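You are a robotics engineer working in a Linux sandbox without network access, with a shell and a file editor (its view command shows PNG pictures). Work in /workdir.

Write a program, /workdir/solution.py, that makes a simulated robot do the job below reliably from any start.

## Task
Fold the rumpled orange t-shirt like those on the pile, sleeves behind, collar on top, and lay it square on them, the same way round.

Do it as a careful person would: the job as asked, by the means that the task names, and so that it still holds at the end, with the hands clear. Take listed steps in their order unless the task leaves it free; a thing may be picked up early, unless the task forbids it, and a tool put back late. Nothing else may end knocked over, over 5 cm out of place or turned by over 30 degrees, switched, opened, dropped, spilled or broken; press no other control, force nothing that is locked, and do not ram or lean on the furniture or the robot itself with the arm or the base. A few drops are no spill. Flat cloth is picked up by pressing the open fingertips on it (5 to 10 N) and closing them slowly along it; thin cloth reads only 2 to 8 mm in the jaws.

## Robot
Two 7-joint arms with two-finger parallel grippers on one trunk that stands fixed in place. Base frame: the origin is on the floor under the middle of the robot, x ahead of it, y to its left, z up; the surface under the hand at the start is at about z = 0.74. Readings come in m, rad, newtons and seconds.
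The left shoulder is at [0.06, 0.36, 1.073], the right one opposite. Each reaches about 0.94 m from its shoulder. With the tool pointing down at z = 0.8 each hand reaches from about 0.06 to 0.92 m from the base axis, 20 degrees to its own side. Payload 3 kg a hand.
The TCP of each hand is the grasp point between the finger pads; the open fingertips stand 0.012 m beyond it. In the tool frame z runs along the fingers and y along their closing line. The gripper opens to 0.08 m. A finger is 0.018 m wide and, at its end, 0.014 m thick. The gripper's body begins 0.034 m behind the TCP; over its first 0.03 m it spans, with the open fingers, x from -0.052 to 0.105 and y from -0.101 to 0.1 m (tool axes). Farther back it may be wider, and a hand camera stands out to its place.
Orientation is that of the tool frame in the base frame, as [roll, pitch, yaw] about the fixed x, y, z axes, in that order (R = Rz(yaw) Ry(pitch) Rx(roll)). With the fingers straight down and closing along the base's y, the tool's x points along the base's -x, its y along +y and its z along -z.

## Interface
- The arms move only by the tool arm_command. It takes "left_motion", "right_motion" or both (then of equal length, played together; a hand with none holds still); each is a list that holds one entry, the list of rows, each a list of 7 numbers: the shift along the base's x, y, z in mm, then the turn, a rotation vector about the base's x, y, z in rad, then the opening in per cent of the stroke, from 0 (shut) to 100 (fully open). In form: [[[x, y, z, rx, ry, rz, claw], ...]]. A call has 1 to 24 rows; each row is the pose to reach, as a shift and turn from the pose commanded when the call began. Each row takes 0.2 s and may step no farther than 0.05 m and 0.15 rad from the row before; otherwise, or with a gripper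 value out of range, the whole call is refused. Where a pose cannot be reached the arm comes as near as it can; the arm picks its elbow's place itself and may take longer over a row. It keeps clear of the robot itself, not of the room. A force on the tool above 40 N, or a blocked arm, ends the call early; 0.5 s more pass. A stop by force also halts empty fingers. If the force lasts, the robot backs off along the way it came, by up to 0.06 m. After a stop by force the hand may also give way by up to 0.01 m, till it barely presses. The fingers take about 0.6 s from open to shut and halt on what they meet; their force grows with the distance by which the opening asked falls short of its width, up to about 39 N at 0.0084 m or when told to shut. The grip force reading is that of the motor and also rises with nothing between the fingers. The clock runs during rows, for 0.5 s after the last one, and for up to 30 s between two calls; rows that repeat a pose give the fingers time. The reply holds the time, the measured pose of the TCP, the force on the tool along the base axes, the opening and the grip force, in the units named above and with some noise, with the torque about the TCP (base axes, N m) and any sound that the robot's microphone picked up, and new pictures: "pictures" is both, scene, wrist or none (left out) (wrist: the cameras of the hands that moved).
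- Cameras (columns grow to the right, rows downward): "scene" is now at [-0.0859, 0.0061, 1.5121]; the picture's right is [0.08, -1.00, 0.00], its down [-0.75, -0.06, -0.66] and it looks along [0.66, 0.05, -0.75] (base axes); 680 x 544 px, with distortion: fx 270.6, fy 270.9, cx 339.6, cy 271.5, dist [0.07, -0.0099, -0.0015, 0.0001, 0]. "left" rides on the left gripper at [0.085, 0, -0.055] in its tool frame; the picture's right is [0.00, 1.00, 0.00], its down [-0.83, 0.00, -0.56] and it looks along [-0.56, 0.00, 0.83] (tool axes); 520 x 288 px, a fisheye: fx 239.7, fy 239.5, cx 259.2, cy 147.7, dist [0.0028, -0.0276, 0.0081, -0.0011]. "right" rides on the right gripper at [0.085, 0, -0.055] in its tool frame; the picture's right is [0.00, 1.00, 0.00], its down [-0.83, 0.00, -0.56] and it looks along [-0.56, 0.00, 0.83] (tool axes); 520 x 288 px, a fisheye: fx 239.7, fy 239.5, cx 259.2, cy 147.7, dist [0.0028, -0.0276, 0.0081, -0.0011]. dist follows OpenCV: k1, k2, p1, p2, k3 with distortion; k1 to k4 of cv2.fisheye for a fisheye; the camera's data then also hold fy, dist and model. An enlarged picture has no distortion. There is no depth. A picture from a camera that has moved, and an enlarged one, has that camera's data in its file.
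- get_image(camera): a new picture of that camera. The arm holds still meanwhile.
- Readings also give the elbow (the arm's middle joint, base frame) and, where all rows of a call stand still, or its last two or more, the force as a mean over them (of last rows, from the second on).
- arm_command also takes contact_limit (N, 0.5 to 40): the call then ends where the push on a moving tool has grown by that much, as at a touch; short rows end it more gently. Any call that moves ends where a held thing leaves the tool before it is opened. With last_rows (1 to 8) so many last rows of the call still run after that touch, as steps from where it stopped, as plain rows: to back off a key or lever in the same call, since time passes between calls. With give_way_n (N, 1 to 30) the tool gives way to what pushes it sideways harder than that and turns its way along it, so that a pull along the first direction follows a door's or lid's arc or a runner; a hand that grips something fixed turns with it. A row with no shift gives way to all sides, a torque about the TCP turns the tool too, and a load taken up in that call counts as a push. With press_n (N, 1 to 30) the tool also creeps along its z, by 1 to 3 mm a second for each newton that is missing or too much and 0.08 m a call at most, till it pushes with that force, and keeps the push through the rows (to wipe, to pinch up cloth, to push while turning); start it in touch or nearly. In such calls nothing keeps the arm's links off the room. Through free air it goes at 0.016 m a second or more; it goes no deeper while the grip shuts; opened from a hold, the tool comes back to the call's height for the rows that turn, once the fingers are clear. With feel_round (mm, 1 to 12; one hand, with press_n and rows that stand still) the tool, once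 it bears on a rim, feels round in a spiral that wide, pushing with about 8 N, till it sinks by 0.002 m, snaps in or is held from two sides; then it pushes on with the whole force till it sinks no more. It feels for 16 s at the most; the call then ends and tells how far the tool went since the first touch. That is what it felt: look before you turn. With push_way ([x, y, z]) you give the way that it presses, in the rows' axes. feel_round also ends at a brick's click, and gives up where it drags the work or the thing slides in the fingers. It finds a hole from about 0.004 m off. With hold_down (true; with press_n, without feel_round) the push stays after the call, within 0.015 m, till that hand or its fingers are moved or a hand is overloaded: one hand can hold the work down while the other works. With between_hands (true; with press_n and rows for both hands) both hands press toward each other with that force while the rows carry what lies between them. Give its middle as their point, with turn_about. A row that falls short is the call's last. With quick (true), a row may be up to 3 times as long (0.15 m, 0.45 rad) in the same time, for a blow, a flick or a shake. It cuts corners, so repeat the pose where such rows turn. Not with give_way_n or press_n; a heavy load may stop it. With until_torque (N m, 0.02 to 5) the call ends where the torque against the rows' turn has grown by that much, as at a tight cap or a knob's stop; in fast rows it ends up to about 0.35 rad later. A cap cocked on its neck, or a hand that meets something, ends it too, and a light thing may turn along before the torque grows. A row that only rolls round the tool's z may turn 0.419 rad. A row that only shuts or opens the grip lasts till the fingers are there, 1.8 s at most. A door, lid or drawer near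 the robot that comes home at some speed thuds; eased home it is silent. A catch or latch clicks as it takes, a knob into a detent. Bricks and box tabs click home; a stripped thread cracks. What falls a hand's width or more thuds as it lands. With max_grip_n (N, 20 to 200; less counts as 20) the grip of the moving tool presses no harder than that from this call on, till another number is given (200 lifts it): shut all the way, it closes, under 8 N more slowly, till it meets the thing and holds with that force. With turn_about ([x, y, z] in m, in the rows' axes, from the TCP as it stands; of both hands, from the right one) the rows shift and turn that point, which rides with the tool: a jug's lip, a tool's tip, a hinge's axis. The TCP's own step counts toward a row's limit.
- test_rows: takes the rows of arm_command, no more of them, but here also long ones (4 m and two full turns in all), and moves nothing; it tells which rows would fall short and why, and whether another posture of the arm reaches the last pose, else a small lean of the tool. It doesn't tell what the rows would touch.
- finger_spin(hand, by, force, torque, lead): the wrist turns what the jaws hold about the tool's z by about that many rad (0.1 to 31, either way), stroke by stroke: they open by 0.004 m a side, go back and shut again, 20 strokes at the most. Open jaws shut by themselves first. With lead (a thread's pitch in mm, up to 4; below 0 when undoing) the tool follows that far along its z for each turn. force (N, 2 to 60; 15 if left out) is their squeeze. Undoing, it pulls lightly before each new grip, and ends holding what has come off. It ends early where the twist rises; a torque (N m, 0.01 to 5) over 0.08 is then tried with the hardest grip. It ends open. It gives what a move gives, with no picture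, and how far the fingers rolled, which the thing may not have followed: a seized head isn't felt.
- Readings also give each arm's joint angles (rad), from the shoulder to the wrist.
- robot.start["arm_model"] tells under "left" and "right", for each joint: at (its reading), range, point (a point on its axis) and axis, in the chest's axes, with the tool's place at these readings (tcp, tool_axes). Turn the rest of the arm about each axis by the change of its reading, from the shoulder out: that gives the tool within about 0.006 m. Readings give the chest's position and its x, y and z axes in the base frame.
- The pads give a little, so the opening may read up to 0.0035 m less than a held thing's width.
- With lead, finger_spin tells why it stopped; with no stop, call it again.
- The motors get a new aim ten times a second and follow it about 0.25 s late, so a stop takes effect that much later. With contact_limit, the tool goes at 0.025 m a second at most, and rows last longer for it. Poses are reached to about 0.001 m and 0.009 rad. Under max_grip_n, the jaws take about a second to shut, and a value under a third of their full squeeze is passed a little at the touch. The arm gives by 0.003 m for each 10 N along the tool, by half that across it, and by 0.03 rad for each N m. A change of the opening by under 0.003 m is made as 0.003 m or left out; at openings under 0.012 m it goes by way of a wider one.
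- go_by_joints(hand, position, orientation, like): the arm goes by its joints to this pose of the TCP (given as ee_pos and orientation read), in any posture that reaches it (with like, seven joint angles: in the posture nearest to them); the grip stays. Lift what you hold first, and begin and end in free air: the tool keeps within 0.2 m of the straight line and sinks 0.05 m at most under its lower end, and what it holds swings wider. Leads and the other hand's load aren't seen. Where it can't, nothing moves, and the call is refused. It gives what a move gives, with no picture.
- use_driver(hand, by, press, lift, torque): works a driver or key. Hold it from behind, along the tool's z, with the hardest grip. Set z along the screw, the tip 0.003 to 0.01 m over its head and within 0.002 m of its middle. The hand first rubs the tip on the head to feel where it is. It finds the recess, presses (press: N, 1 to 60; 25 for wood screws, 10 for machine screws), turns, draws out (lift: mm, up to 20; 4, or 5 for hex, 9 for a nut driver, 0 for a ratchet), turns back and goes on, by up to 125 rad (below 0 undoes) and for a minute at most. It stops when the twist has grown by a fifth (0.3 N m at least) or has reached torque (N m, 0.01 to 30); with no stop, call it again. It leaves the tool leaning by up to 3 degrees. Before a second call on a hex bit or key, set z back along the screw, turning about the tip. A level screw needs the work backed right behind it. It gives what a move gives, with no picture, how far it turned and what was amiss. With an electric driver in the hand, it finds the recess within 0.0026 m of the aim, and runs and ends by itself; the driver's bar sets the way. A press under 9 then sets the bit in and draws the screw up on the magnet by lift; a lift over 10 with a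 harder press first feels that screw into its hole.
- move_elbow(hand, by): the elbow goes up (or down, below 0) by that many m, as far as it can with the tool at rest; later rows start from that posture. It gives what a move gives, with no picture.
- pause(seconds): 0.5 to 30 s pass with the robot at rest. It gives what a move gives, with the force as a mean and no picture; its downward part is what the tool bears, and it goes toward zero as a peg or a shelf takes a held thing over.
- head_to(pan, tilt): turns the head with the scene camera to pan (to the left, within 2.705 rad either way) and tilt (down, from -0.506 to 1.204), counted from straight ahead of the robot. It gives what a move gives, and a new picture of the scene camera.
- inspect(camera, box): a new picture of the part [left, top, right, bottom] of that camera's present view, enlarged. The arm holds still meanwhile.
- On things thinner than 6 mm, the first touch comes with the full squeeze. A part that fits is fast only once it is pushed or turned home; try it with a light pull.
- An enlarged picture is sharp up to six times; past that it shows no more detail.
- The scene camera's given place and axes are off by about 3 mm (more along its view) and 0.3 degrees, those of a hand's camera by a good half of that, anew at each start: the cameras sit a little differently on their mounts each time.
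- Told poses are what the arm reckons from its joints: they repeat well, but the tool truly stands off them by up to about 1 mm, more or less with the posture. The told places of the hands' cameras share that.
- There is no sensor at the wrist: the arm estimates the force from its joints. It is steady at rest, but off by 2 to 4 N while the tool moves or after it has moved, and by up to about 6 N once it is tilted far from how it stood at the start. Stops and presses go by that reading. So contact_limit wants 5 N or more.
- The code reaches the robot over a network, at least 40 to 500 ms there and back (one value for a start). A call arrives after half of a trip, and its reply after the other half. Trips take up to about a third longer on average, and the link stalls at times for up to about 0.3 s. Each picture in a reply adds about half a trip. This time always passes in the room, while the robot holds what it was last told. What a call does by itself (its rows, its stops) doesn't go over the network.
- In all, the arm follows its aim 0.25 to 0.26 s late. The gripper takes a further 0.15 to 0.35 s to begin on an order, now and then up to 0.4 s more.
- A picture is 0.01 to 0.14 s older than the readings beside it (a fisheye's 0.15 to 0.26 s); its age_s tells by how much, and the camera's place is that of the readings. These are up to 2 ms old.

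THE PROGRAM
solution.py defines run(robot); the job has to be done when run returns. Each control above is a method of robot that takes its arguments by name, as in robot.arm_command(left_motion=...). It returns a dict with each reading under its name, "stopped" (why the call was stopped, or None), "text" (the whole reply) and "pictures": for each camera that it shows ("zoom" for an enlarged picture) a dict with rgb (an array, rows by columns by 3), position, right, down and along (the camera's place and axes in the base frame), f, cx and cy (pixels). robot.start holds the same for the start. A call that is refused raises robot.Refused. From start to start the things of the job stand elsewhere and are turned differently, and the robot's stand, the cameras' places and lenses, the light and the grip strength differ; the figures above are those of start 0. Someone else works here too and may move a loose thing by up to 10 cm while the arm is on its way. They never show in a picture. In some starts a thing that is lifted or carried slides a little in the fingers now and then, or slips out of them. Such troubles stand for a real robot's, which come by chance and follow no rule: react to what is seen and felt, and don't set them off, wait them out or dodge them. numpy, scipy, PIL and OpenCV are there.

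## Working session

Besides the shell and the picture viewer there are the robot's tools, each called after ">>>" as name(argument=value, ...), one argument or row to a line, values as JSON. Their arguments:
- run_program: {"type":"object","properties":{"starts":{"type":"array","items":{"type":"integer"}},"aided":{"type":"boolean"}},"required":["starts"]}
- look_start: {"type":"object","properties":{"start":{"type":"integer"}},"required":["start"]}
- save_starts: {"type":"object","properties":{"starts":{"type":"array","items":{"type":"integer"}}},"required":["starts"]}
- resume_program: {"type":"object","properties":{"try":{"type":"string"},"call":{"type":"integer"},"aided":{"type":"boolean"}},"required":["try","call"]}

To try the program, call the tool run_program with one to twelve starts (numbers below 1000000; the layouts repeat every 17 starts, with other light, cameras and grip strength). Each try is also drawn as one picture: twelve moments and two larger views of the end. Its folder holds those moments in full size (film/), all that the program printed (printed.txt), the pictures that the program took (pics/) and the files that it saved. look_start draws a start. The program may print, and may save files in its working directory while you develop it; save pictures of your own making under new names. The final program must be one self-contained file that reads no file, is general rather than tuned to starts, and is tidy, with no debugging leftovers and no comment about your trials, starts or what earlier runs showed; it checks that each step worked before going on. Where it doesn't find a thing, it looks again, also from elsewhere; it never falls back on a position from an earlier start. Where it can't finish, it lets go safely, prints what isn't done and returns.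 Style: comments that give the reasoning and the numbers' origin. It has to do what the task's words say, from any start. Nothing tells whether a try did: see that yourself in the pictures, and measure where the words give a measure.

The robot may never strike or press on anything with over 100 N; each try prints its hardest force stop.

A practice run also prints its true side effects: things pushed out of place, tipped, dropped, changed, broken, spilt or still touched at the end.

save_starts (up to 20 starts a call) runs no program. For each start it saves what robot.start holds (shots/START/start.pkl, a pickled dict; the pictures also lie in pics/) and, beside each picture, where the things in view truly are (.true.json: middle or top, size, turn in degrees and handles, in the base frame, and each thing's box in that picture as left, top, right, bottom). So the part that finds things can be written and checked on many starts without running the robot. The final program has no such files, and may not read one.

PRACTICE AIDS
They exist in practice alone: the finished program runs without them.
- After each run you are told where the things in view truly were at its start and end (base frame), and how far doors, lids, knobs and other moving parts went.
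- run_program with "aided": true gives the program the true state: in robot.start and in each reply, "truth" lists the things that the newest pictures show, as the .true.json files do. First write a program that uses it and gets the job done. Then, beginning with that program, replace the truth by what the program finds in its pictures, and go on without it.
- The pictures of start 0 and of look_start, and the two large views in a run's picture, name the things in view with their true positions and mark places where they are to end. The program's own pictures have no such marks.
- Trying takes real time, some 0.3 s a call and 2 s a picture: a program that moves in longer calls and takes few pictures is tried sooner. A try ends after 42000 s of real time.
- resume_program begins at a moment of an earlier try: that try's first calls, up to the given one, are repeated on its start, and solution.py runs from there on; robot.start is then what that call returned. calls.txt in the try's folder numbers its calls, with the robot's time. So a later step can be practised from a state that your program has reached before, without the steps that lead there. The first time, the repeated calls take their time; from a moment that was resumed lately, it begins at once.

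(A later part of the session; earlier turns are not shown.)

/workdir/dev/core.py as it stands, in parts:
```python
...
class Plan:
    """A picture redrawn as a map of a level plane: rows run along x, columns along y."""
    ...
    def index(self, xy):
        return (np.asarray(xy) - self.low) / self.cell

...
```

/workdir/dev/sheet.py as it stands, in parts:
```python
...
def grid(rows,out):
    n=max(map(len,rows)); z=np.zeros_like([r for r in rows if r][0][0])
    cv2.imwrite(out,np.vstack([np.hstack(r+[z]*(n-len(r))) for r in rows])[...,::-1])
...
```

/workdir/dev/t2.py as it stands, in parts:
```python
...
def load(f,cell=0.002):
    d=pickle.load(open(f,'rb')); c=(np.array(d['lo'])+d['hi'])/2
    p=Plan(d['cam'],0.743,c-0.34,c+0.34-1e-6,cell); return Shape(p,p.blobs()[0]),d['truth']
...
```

```bash
cd /workdir; cat dev/p3.py; cat dev/fake.py dev/sheet.py dev/raw.py dev/view.py dev/endview.py
```

```text
class X:
    def __init__(s, robot):
        s.robot=robot; s.a=Arms(robot); s.scene=robot.start['pictures']['scene']; s.k=layout(robot)
        s.top=0.74; s.near=NEAR[s.k]; _truth(robot.start)
        s.pile=[t for t in robot.start['truth'] if 'yaw' in t][0]
        s.yc=max(0.03,s.pile['centre'][1]+0.14+0.27)
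    def zoom(s, pts):
        uv=project(s.scene,pts); lo=np.maximum(uv.min(0),0); hi=np.minimum(uv.max(0),[679,543])
        rep=s.robot.inspect(camera='scene',box=[int(v) for v in (*lo,*hi)]); _truth(rep)
        return rep['pictures']['zoom']
    def park(s):
        a=s.a
        up={h:a.aim(h,at(a.pose[h].pos,max(a.pose[h].pos[2],0.95))) for h in HANDS}
        a.move(up,{h:a.aim(h,[0.45,0.56*SIDE[h],1.08],yaw=-SIDE[h]*1.2,claw=50) for h in HANDS})
    def look(s,name):
        lo,hi=(s.near-0.02,s.yc-0.45),(s.near+0.7,s.yc+0.45)
        cam=s.zoom([[x,y,s.top] for x in (lo[0],hi[0]) for y in (lo[1],hi[1])])
        p=Plan(cam,s.top+0.003,lo,hi)
        bl=[m for m in p.blobs() if dist(p.xy[m].mean(0),s.pile['centre'][:2])>0.12]
        pts=p.xy[bl[0]]
        lo,hi=pts.min(0)-0.05,pts.max(0)+0.05
        cam2=s.zoom([[x,y,s.top] for x in (lo[0],hi[0]) for y in (lo[1],hi[1])])
        KEEP(name,cam=cam2,wide=cam,lo=lo,hi=hi)
        return p,bl[0]
    def grip_pose(s,h,xy,close,turn=0.0):
        best=None
        for dev in (0,0.3,-0.3,0.6,-0.6,0.9,-0.9,1.2,-1.2,1.57):
            for k in range(-3,4):
                yaw=close+dev-math.pi/2+k*math.pi
                pos=at(xy,s.top+0.012)
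                if min(wrist_room(h,pos,yaw),wrist_room(h,pos,yaw+turn))<0.25: continue
                fwd=way(yaw); sign=1 if fwd@outward(h,pos)>0 else -1
                lean=lean_to_reach(h,pos,fwd*sign,0.2 if sign>0 else 0.6)
                if lean is None: continue
                cost=abs(dev)+2*np.linalg.norm(lean)+0.1*abs(yaw+turn+SIDE[h]*1.57)
                if best is None or cost<best[0]: best=(cost,yaw,lean)
        if best is None: return None
        size=np.linalg.norm(best[2])
        return Pose(at(xy,s.top+TIP*math.cos(size)+HALF_FINGER*math.sin(size)),best[1],best[2],50)
    def pinch(s,grips,slow=False):
        a=s.a
        lift=lambda dz:{h:g._replace(pos=g.pos+UP*dz) for h,g in grips.items()}
        a.move({h:a.aim(h,g.pos+UP*0.16,g.yaw,g.claw) for h,g in grips.items()})
        a.move(lift(0.03),{**lift(0.008),'rows':2})
        a.move({**{h:a.pose[h] for h in grips},'rows':3},{**{h:a.pose[h]._replace(claw=0) for h in grips},'rows':2 if slow else 1},press_n=7,push_way=[0,0,-1])
    def release(s,hands):
        a=s.a
        o={h:a.pose[h]._replace(claw=45) for h in hands}
        a.move(o,{h:a.aim(h,p.pos+UP*0.14,claw=45) for h,p in o.items()})
    def rope(s,xy,close):
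        a=s.a; h='left'
        g=s.grip_pose(h,xy,close); s.pinch({h:g},slow=s.k%2)
        x=s.near+0.2; y0=s.yc-0.22
        a.move({h:a.aim(h,a.pose[h].pos+UP*0.2)},{h:a.aim(h,[x,y0,1.27])},{h:a.aim(h,[x,y0+0.05,1.12])},{h:a.aim(h,[x,y0+0.42,0.79])},{h:a.aim(h,[x,y0+0.46,0.77])})
        s.release([h]); s.park()
    def two(s,P,Q,closeP=None,closeQ=None,known=None):
        a=s.a
        if P[1]<Q[1]: P,Q,closeP,closeQ=Q,P,closeQ,closeP
        d=unit(P-Q); turn=wrap(math.pi/2-heading(d))
        g={'left':s.grip_pose('left',P,heading(d)+math.pi/2 if closeP is None else closeP,turn),'right':s.grip_pose('right',Q,heading(d)+math.pi/2 if closeQ is None else closeQ,turn)}
        print('grips',g)
        s.pinch(g,slow=s.k%2)
        w=max(dist(P,Q),0.22); x=s.near+0.25; Z=1.22
        yaw={h:g[h].yaw+turn for h in HANDS}
        line=lambda x,z,w:{h:a.aim(h,[x,s.yc+SIDE[h]*w/2,z],yaw[h]) for h in HANDS}
        a.move({h:a.aim(h,a.pose[h].pos+UP*0.15) for h in HANDS},line(x,Z,w))
        box=[[x,s.yc+j*0.35,z] for j in(-1,1) for z in(0.72,1.27)]
        KEEP('hang',cam=s.zoom(box),pose={h:tuple(v) for h,v in a.pose.items()})
        if known and known-0.04>w:
            a.move(line(x,Z,known-0.04))
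            KEEP('hang',cam=s.zoom(box),pose={h:tuple(v) for h,v in a.pose.items()})
        w0=a.pose['left'].pos[1]-a.pose['right'].pos[1]
        a.move(line(x,Z,w0+0.2),step=0.01,contact_limit=5)
        w=a.pose['left'].pos[1]-a.pose['right'].pos[1]
        print('stretched to',w)
        cam=s.zoom(box); KEEP('taut',cam=cam,pose={h:tuple(v) for h,v in a.pose.items()})
        w-=0.01
        e=s.near+0.05
        a.move(line(e+0.45,1.17,w),line(e+0.42,1.08,w),line(e+0.06,0.80,w),line(e,0.765,w))
        s.release(HANDS); s.park()
def run(robot):
    s=X(robot); a=s.a; k=s.k
    s.park()
    p,m=s.look('heap')
    t=_TRUTH[0]; oc=np.array(t['own_corners'])[:,:2]; c=np.array(t['centre'][:2])
    tgt=[oc[2],np.array(t['neck'][:2]),oc[1]][k%3]
    d=unit(tgt-c)
    s.rope(tgt-d*0.003,heading(d)+math.pi/2)
    p,m=s.look('rope')
    o=p.outline(m); P=o[np.argmax(o[:,1])]; Q=o[np.argmin(o[:,1])]; d=unit(P-Q)
    s.two(P-d*0.012,Q+d*0.012)
    for r in range(2):
        p,m=s.look('two')
        t=_TRUTH[0]; oc=np.array(t['own_corners'])[:,:2]; c=np.array(t['centre'][:2])
        deep=ndimage.distance_transform_edt(m)*p.cell; dd=p.read(deep,oc)
        print('depth',dd)
        pairs=[((2,3),0.46),((0,1),0.27),((0,3),0.3),((1,2),0.3)]
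        if r==1: pairs=pairs[:2]
        sc=[max(dd[i],dd[j])+max(0,0.2-dist(oc[i],oc[j]))+0.004*n for n,((i,j),_) in enumerate(pairs)]
        (i,j),kn=pairs[int(np.argmin(sc))]; print('pair',i,j)
        if i+j==3: kn=None
        s.two(oc[i]+unit(c-oc[i])*0.012,oc[j]+unit(c-oc[j])*0.012,known=kn)
        if i+j!=3: break
    s.look('end')
"""Kinematic stand-in: checks the rows' form and replays a picture."""
import sys,pickle,json,runpy,numpy as np,os,math
from scipy.spatial.transform import Rotation as R
class Refused(Exception): pass
class Fake:
    Refused=Refused
    def __init__(s,k,pics=()):
        s.start=pickle.load(open(f'/workdir/shots/{k}/start.pkl','rb'))
        s.start['truth']=json.load(open(f'/workdir/shots/{k}/pics/000_scene.true.json'))['things']
        s.r=dict(s.start); s.t=0; s.pics=[pickle.load(open(f,'rb'))['cam'] for f in pics]
    def arm_command(s,pictures=None,**kw):
        r=dict(s.r); n=0
        for h in('left','right'):
            if h+'_motion' not in kw: continue
            rows=np.array(kw[h+'_motion'][0]); assert 1<=len(rows)<=24; n=len(rows)
            prev=np.zeros(7); m=3 if kw.get('quick') else 1
            for row in rows:
                assert np.linalg.norm(row[:3]-prev[:3])<=50*m,row
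                assert (R.from_rotvec(row[3:6])*R.from_rotvec(prev[3:6]).inv()).magnitude()<=0.15*m
                assert np.linalg.norm(row[3:6]-prev[3:6])<=0.3*m
                prev=row
            p=np.array(r[h+'_ee_pos'])+prev[:3]/1000
            if 'press_n' in kw and p[2]<0.8: p[2]=0.7545
            ro=R.from_rotvec(prev[3:6])*R.from_euler('xyz',r[h+'_orientation'])
            sg=1 if h=='left' else -1
            az=lambda p:math.atan2(p[1]-0.36*sg,p[0]-0.06)
            q=list(r[h+'_joint angles']); q[6]+=sg*(prev[5]-az(p)+az(r[h+'_ee_pos'])); r[h+'_joint angles']=q
            r[h+'_ee_pos']=[round(float(v),4) for v in p]; r[h+'_orientation']=list(ro.as_euler('xyz'))
            r[h+'_finger_gap']=max(0.004,prev[6]*0.0008); r[h+'_grip_force']=25 if prev[6]<1 else 0
            r[h+'_wrist_force']=[0,0,6 if 'press_n' in kw else 0]
        s.t+=n*0.2+0.7; r['t']=round(s.t,1); s.r=r
        return r
    def test_rows(s,**kw): return {'text':'all rows can be reached','stopped':None}
    def inspect(s,camera,box):
        assert box[2]>box[0] and box[3]>box[1]
        return {'pictures':{'zoom':s.pics[0] if s.pics else s.start['pictures'][camera]},'truth':s.start['truth'],'stopped':None}
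    def get_image(s,camera):
        return {'pictures':{camera:s.start['pictures'][camera]},'truth':s.start['truth'],'stopped':None}
    def head_to(s,pan,tilt): return {**s.r,'pictures':s.start['pictures']}
    def pause(s,seconds): return s.r
if __name__=='__main__':
    pics=[os.path.abspath(f) for f in sys.argv[1:] if f.endswith('.pkl')]
    os.makedirs('/tmp/fk',exist_ok=True); os.chdir('/tmp/fk')
    for k in [int(a) for a in sys.argv[1:] if a.isdigit()]: print('=====',k); runpy.run_path('/workdir/solution.py')['run'](Fake(k,pics))
import sys,glob,pickle,re; sys.path.insert(0,'/workdir/dev')
from core import *
def top(f,res=0.002,size=0.64):
    d=pickle.load(open(f,'rb')); c=(np.array(d['lo'])+d['hi'])/2
    p=Plan(d['cam'],0.743,c-size/2,c+size/2-1e-6,res); im=p.rgb.copy()
    t=d.get('truth')
    if t:
        for n,q in enumerate(t['own_corners']+[t['neck']]):
            i,j=p.index(q[:2]); cv2.circle(im,(int(j),int(i)),3,[(0,0,255),(0,0,255),(0,255,0),(0,255,0),(255,0,255)][n],-1)
    im=im[::-1,::-1].copy()
    cv2.putText(im,re.search(r'start(\d+)',f).group(1)+' '+f.split('/')[-1][:-4],(3,14),0,0.5,(255,255,0),1)
    return im
def grid(rows,out):
    n=max(map(len,rows)); z=np.zeros_like([r for r in rows if r][0][0])
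    cv2.imwrite(out,np.vstack([np.hstack(r+[z]*(n-len(r))) for r in rows])[...,::-1])
if __name__=='__main__':
    run=sys.argv[1]; pat=sys.argv[2]; res=float(sys.argv[3]); rows=[]
    for k in sys.argv[4:]:
        rows.append([top(f,res) for f in sorted(glob.glob(f'/workdir/runs/{run}_start{k}/k*.pkl')) if re.search(pat,f)])
    grid(rows,'/workdir/pics/a.png')
import sys,glob,pickle,re,cv2,numpy as np
def raw(f,w=560):
    im=pickle.load(open(f,'rb'))['cam']['rgb']; k=min(w/im.shape[1],w*0.8/im.shape[0])
    im=cv2.resize(im,None,fx=k,fy=k,interpolation=cv2.INTER_AREA); out=np.zeros((int(w*0.8)+1,w+1,3),np.uint8); out[:im.shape[0],:im.shape[1]]=im
    cv2.putText(out,f.split('/')[-2]+' '+f.split('/')[-1][:-4],(3,14),0,0.5,(255,255,0),1); return out
if __name__=='__main__':
    sys.path.insert(0,'/workdir/dev'); from sheet import grid
    pat=sys.argv[1]; w=int(sys.argv[2])
    grid([[raw(f,w) for f in sorted(glob.glob(f'/workdir/runs/{r}/k*.pkl')) if re.search(pat,f)] for r in sys.argv[3:]],'/workdir/pics/a.png')
import sys,pickle; sys.path.insert(0,'/workdir/dev')
from core import *
def gridded(f,res=0.0008,z=0.743,c=None,size=0.6):
    d=pickle.load(open(f,'rb')); c=(np.array(d['lo'])+d['hi'])/2 if c is None else np.array(c)
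    lo=np.round((c-size/2)/0.05)*0.05
    p=Plan(d['cam'],z,lo,lo+size-1e-6,res); im=p.rgb[::-1,::-1].copy(); n=im.shape[0]
    for k in np.arange(0,size,0.05):
        i=int(round(n-1-k/res))
        for j in np.arange(0,size,0.05):
            jj=int(round(n-1-j/res)); cv2.drawMarker(im,(jj,i),(0,255,255),cv2.MARKER_CROSS,5,1)
        cv2.putText(im,f'{lo[0]+k:.2f}',(0,i-2),0,0.4,(255,255,0),1); cv2.putText(im,f'{lo[1]+k:.2f}',(i-30,10),0,0.4,(255,255,0),1)
    t=d.get('truth')
    if t:
        for m,q in enumerate(t['own_corners']+[t['neck']]):
            i,j=p.index(q[:2]); cv2.circle(im,(int(n-1-j),int(n-1-i)),3,[(0,0,255),(0,0,255),(0,255,0),(0,255,0),(255,0,255)][m],-1)
    return im
if __name__=='__main__':
    cv2.imwrite('/workdir/pics/a.png',np.hstack([gridded(f) for f in sys.argv[1:]])[...,::-1])
import sys,pickle; sys.path.insert(0,'/workdir/dev')
from core import *
def endview(f,z=0.795,res=0.0008,size=0.34,pile=None):
    d=pickle.load(open(f,'rb')); pile=pile or d['pile'][0]
    c=np.array(pile[0]); D=way(math.radians(pile[1]+90)); N=normal(D)
    t=np.arange(size/2,-size/2,-res); V,U=np.meshgrid(t,t,indexing='ij')
    im=resample(d['cam'],np.dstack([c+V[...,None]*D+U[...,None]*N,np.full(V.shape,z)]))
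    px=lambda u,v:(int((size/2-u)/res),int((size/2-v)/res))
    for m,col in((0,(0,255,255)),(0.025,(0,0,255)),(-0.025,(0,0,255))): cv2.rectangle(im,px(0.0945+m,0.1145+m),px(-0.0945-m,-0.1145-m),col,1)
    t=d.get('truth')
    if t:
        for m,q in enumerate(t['own_corners']+[t['neck']]):
            r=np.array(q[:2])-c; cv2.circle(im,px(r@N,r@D),3,[(0,0,255),(0,0,255),(0,255,0),(0,255,0),(255,0,255)][m],-1)
    cv2.putText(im,f.split('/')[-2]+' '+f.split('/')[-1][:-4]+(f" top {t['top_z']}" if t else ''),(3,14),0,0.5,(255,255,0),1)
    return im
```

View /workdir/start0/pics/000_scene.png

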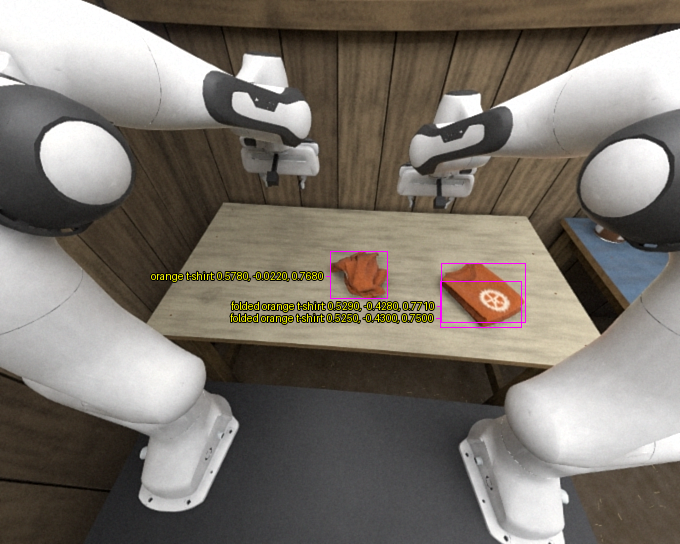

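```bash
cd /workdir; python3 dev/sheet.py 004 'heap|rope|two|end' 0.002 0 1 2 3 5 7; cp pics/a.png pics/b.png; python3 dev/sheet.py 004 'heap|rope|two|end' 0.002 8 9 10 12 13 15; ls runs/004_start10; cat runs/004_start10/calls.txt | head -60
```

```text
calls.txt
film
film.png
k01_heap.pkl
k02_rope.pkl
k03_hang.pkl
k04_taut.pkl
k05_two.pkl
k06_hang.pkl
k07_taut.pkl
k08_two.pkl
k09_hang.pkl
k10_taut.pkl
k11_end.pkl
pics
printed.txt
solution.py
1 3.3 s arm_command
2 3.4 s inspect
3 3.5 s inspect
4 6.6 s arm_command
5 8.2 s arm_command
6 14.4 s arm_command
7 19.8 s arm_command
8 21.5 s arm_command
9 23.3 s arm_command
10 26.2 s arm_command
11 26.5 s inspect
12 26.6 s inspect
13 30.2 s arm_command
14 32.5 s arm_command
15 34.7 s arm_command
16 38.3 s arm_command
17 38.4 s inspect
18 40.5 s arm_command
19 40.6 s inspect
20 45.5 s arm_command
21 51.4 s arm_command
22 54.8 s arm_command
23 54.8 s inspect
24 55.0 s inspect
25 58.6 s arm_command
26 60.9 s arm_command
27 67.1 s arm_command
28 70.1 s arm_command
29 70.2 s inspect
30 72.6 s arm_command
31 72.7 s inspect
32 77.7 s arm_command
33 80.3 s arm_command
34 83.2 s arm_command
35 83.3 s inspect
36 83.5 s inspect
37 87.3 s arm_command
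38 88.9 s arm_command
39 91.9 s arm_command
40 97.3 s arm_command
41 97.4 s inspect
42 99.2 s arm_command
43 99.3 s inspect
44 104.2 s arm_command
45 107.3 s arm_command
46 110.3 s arm_command
47 110.4 s inspect
48 110.5 s inspect
```

View /workdir/pics/b.png

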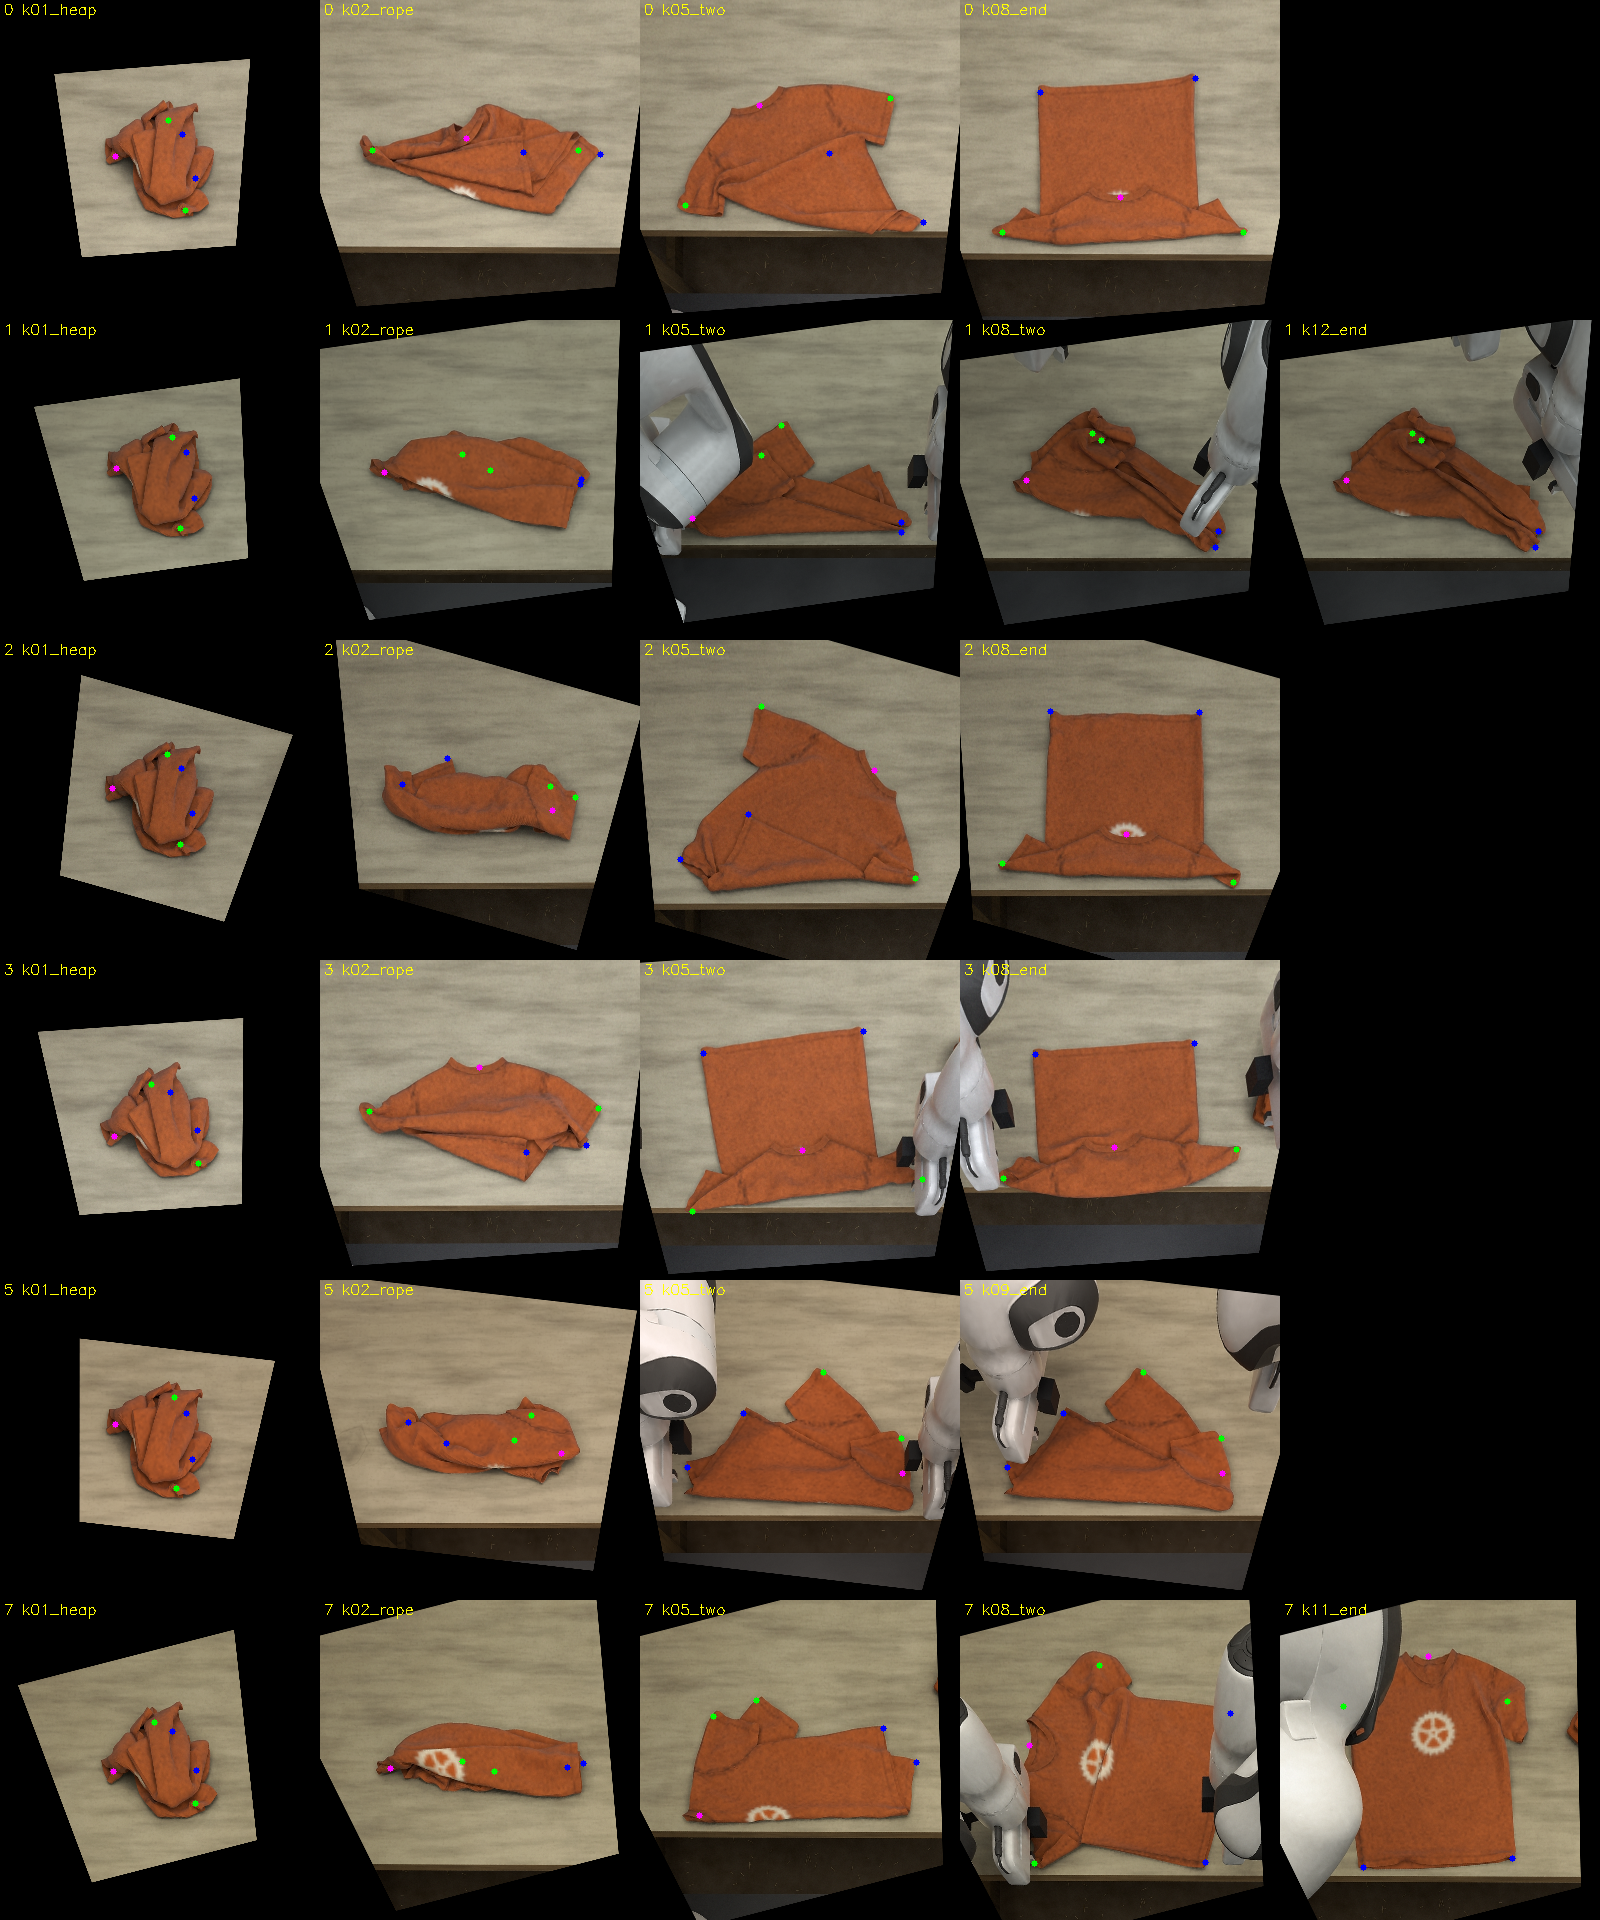

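View /workdir/pics/a.png

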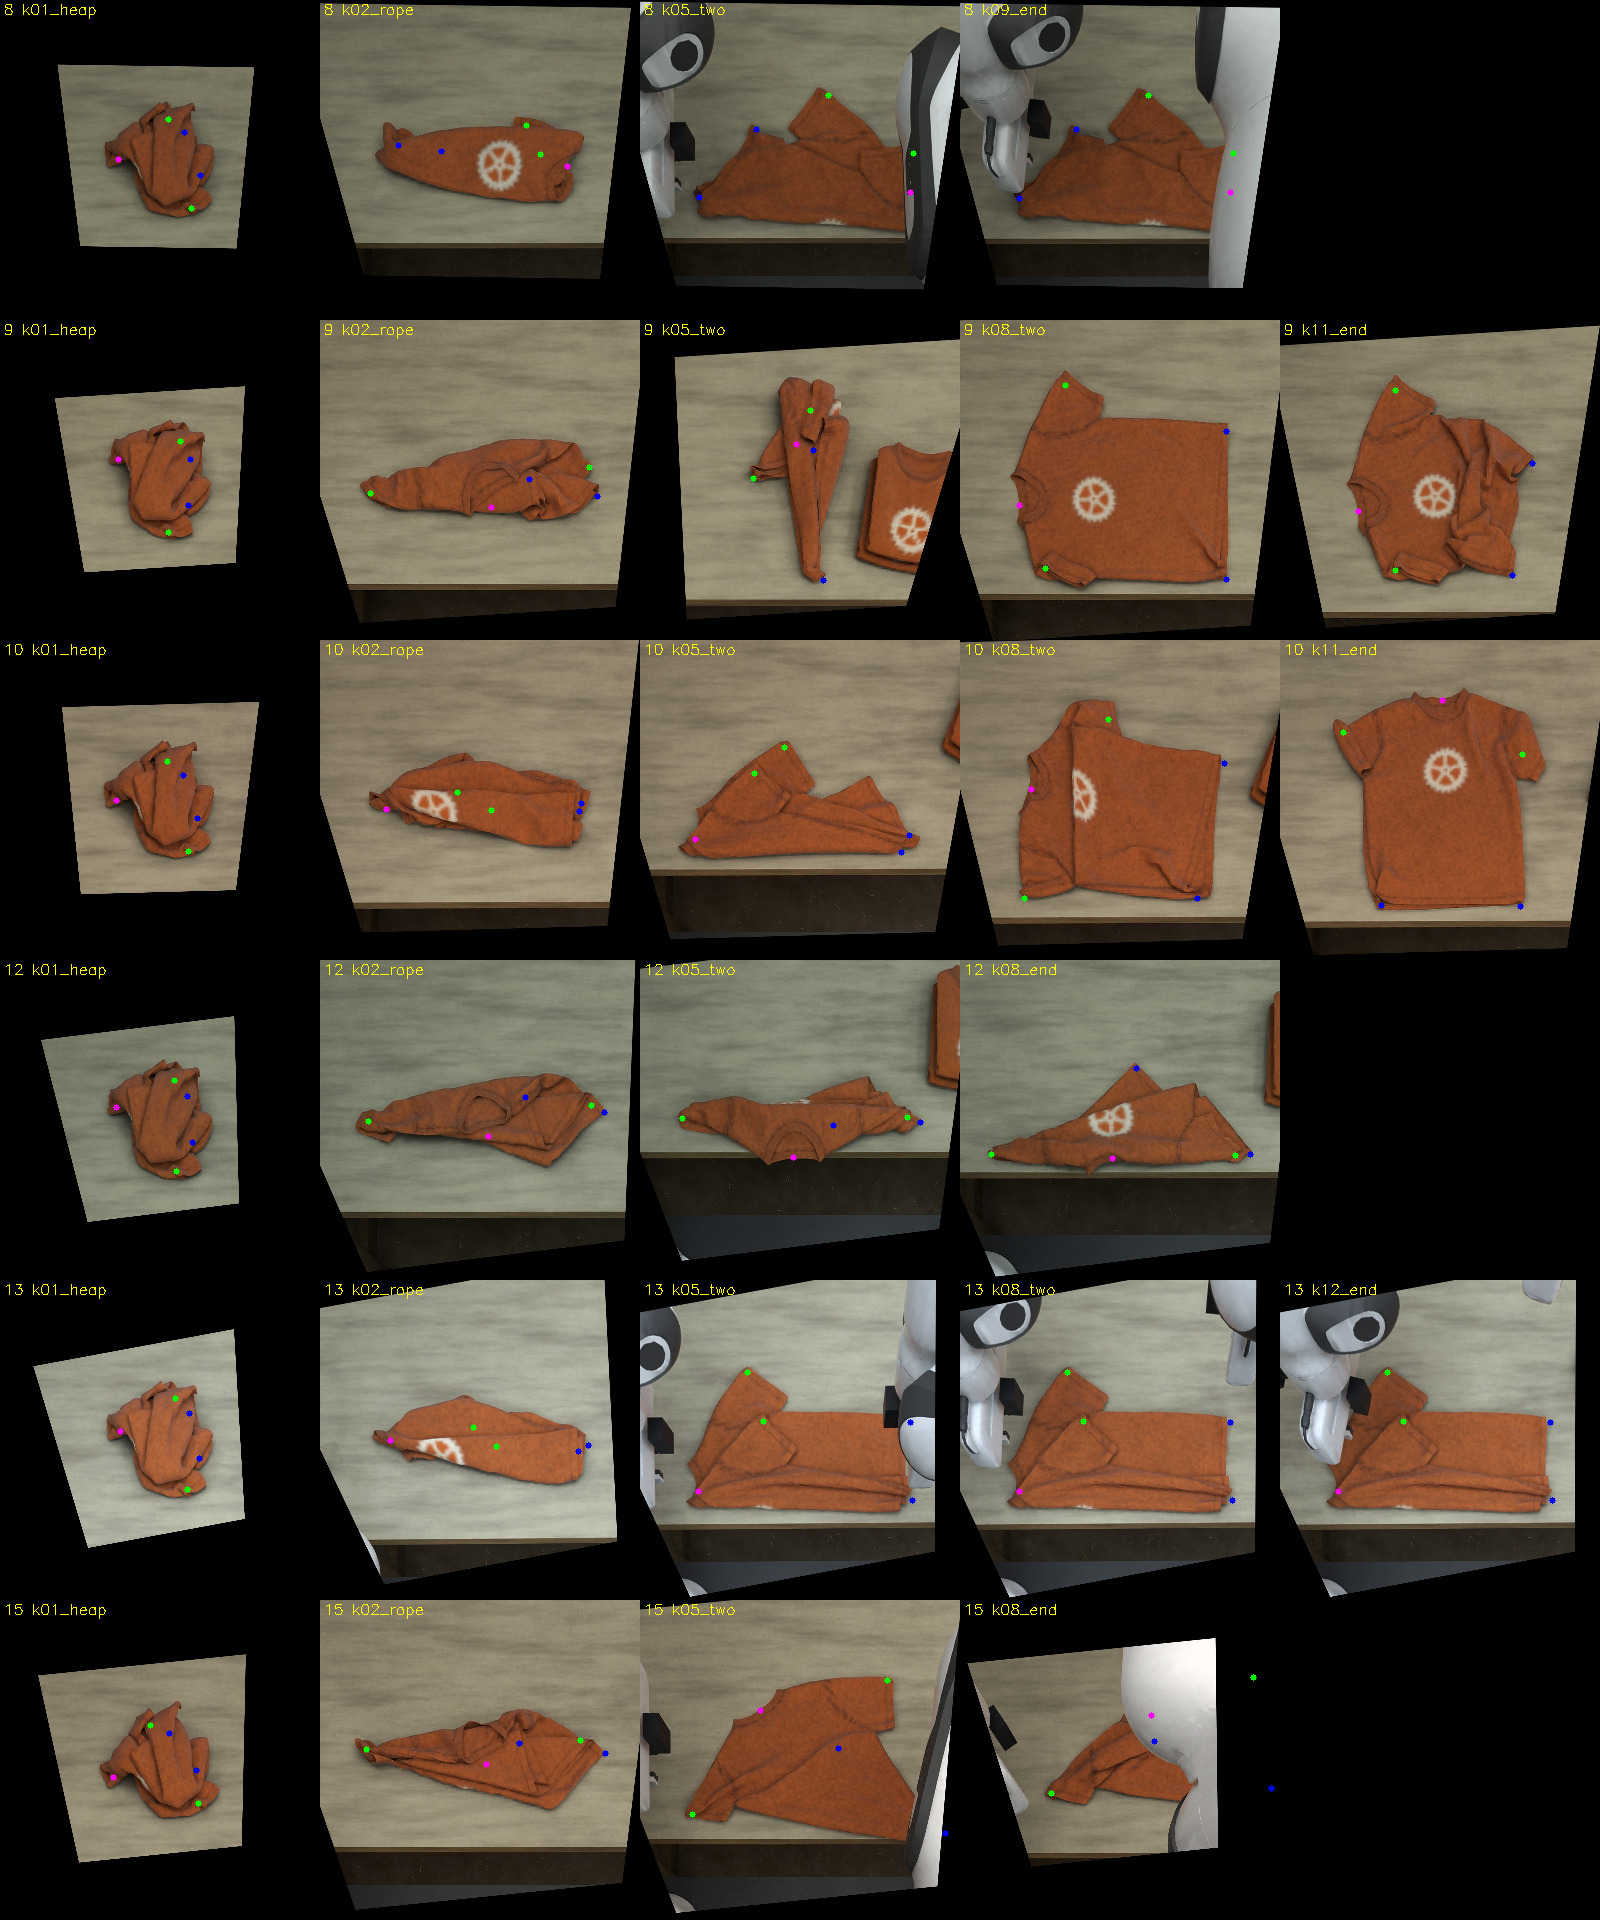

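```bash
cd /workdir; cat dev/t1.py | head -60; cat shots/0/pics/000_scene.true.json; python3 - <<'E'
import pickle
s=pickle.load(open('shots/0/start.pkl','rb')); print(s.keys()); print({k:v for k,v in s['pictures']['scene'].items() if k!='rgb'}); print(s['text'][:1500])
E
```

```text
import sys; sys.path.insert(0,'dev')
from base import *
import json
def topview(pic,z,x0,x1,y0,y1,res):
    xs=np.arange(x1,x0,-res); ys=np.arange(y1,y0,-res)
    X,Y=np.meshgrid(xs,ys,indexing='ij')
    uv=project(pic,np.c_[X.ravel(),Y.ravel(),np.full(X.size,z)]).astype(np.float32).reshape(*X.shape,2)
    return cv2.remap(pic['rgb'],uv[...,0],uv[...,1],cv2.INTER_LINEAR)
ims=[]
for i in range(17):
    s=pickle.load(open(f'shots/{i}/start.pkl','rb'))
    im=topview(s['pictures']['scene'],0.74,0,1.3,-1,1,0.004).copy()
    f=lambda x,y:(int((1-y)/0.004),int((1.3-x)/0.004))
    for y in (0.36,-0.36): cv2.circle(im,f(0.06,y),int(0.78/0.004),(255,0,0),1)
    for x in np.arange(0.2,1.3,0.2): cv2.line(im,f(x,1),f(x,0.95),(255,255,0),1)
    cv2.putText(im,str(i),(5,20),0,0.7,(0,255,0),2)
    ims.append(im)
ims+= [ims[0]*0]*3
cv2.imwrite('pics/a.png',np.vstack([np.hstack(ims[4*j:4*j+4]) for j in range(5)])[...,::-1])
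{"time_s": 0.0, "things": [{"name": "orange t-shirt", "centre": [0.578, -0.022, 0.768], "corners": [[0.497, -0.111, 0.753], [0.688, -0.041, 0.751], [0.629, 0.093, 0.747], [0.478, -0.015, 0.778]], "top_z": 0.813, "own_corners": [[0.558, -0.084, 0.742], [0.646, -0.058, 0.742], [0.674, -0.029, 0.741], [0.494, -0.064, 0.741]], "lies_open": 0.2, "neck": [0.601, 0.077, 0.742], "box": [330, 251, 387, 298]}, {"name": "folded orange t-shirt", "centre": [0.529, -0.428, 0.771], "size": [0.189, 0.229, 0.021], "yaw": -58.0, "tilt": 0, "foot_top_z": [0.761, 0.782], "box": [441, 263, 525, 322]}, {"name": "folded orange t-shirt", "centre": [0.525, -0.43, 0.75], "size": [0.189, 0.229, 0.021], "yaw": -61.0, "tilt": 0, "foot_top_z": [0.738, 0.762], "box": [440, 281, 521, 327]}]}dict_keys(['stopped', 'text', 't', 'left_ee_pos', 'left_orientation', 'left_wrist_force', 'left_moment', 'left_finger_gap', 'left_grip_force', 'left_joint angles', 'left_elbow', 'right_ee_pos', 'right_orientation', 'right_wrist_force', 'right_moment', 'right_finger_gap', 'right_grip_force', 'right_joint angles', 'right_elbow', 'chest position', 'chest axes', 'head pan, tilt', 'pictures', 'arm_model'])
{'position': array([-0.0859,  0.0061,  1.5121]), 'right': array([ 0.0762, -0.9971,  0.    ]), 'down': array([-0.7467, -0.0571, -0.6627]), 'along': array([ 0.6607,  0.0505, -0.7489]), 'f': 270.6, 'cx': 339.6, 'cy': 271.5, 'fy': 270.9, 'dist': array([ 0.07  , -0.0099, -0.0015,  0.0001,  0.    ]), 'model': 'radial', 'age_s': 0.099}
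t: 0.0
left_ee_pos: [0.6105, 0.2181, 1.0906]
left_orientation: [3.142, 0.0, -3.141]
left_wrist_force: [0.0, 0.0, 0.0]
left_moment: [0.0, 0.0, 0.0]
left_finger_gap: 0.0799
left_grip_force: 0.1
left_joint angles: [0.173, 0.047, 0.08, 1.96, -0.005, 1.134, 0.255]
left_elbow: [0.155, 0.3369, 1.3851]
right_ee_pos: [0.6361, -0.2072, 1.0266]
right_orientation: [3.141, 0.0, -3.141]
right_wrist_force: [0.0, 0.0, 0.0]
right_moment: [0.0, 0.0, 0.0]
right_finger_gap: 0.0799
right_grip_force: 0.0
right_joint angles: [0.185, 0.185, 0.077, 1.948, -0.017, 1.011, 0.271]
right_elbow: [0.1951, -0.328, 1.3681]
chest position: [-0.0, -0.0001, 1.073]
chest axes: [[1.0, -0.0004, 0.0], [0.0004, 1.0, 0.0], [0.0, 0.0, 1.0]]
head pan, tilt: [0.077, 0.846]
```

```bash
cd /workdir; python3 - <<'E'
import sys,pickle; sys.path.insert(0,'dev')
from core import *
from sheet import grid
ims=[]
for k in range(17):
    s=pickle.load(open(f'shots/{k}/start.pkl','rb')); p=Plan(s['pictures']['scene'],0.74,(0.05,-1.1),(1.3,1.1),0.0055)
    im=p.rgb[::-1,::-1].copy(); cv2.putText(im,f"{k} {np.round(s['head pan, tilt'],2)}",(3,14),0,0.5,(255,255,0),1); ims.append(im)
grid([ims[i:i+4] for i in range(0,17,4)],'pics/a.png')
E
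```

```text
(no output)
```

View /workdir/pics/a.png

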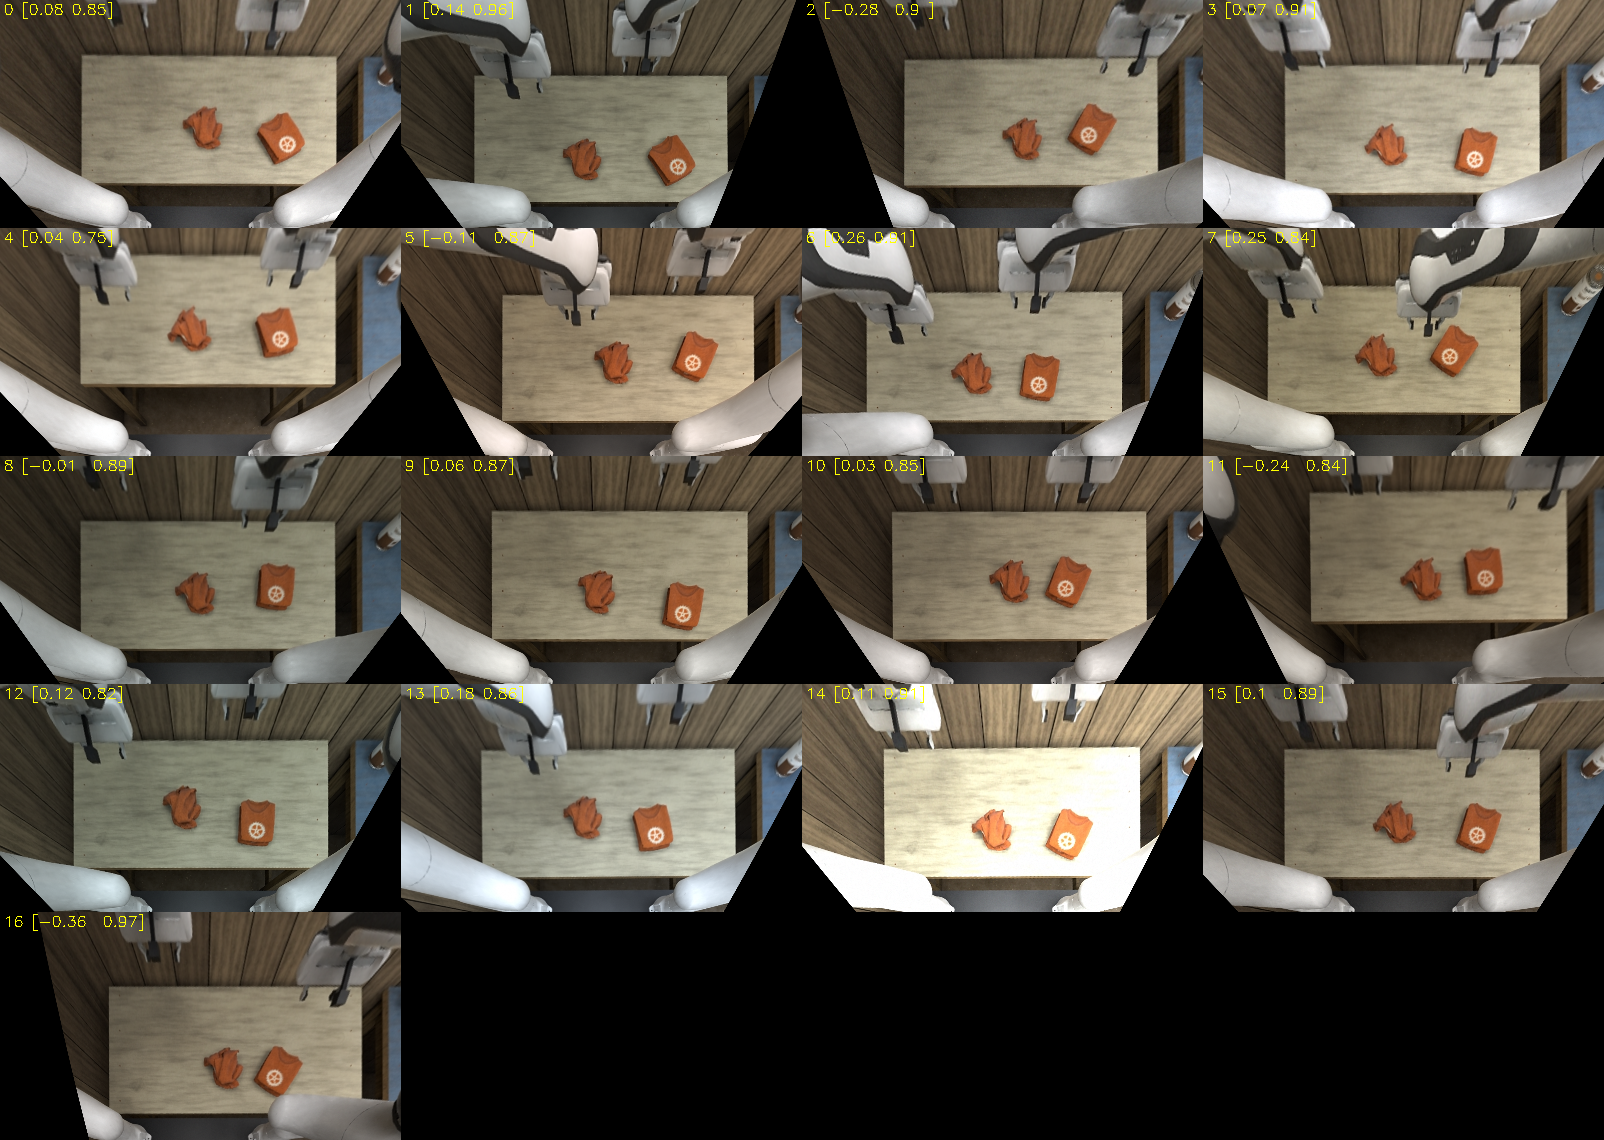

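```bash
cd /workdir; python3 - <<'E'
import sys,pickle,json; sys.path.insert(0,'dev')
from core import *
from sheet import grid
ims=[]
for k in (0,3,5,9,12,13):
    s=pickle.load(open(f'shots/{k}/start.pkl','rb')); t=json.load(open(f'shots/{k}/pics/000_scene.true.json'))['things']; t=[a for a in t if 'neck' in a][0]
    c=np.array(t['centre'][:2]); row=[]
    d=pickle.load(open(f'runs/004_start{k}/k01_heap.pkl','rb'))
    for cam in (d['cam'],s['pictures']['left'],s['pictures']['right']):
        p=Plan(cam,0.745,c-0.17,c+0.17-1e-6,0.0012); im=p.rgb.copy()
        for n,q in enumerate(t['own_corners']+[t['neck']]):
            i,j=p.index(q[:2]); cv2.circle(im,(int(j),int(i)),3,[(0,0,255),(0,0,255),(0,255,0),(0,255,0),(255,0,255)][n],-1)
        im=im[::-1,::-1].copy(); cv2.putText(im,f"{k} {np.round(cam['position'][:2]-c,2)}",(3,14),0,0.5,(255,255,0),1); row.append(im)
    ims.append(row)
grid([ims[i]+ims[i+1] for i in (0,2,4)],'pics/a.png')
E
```

```text
(no output)
```

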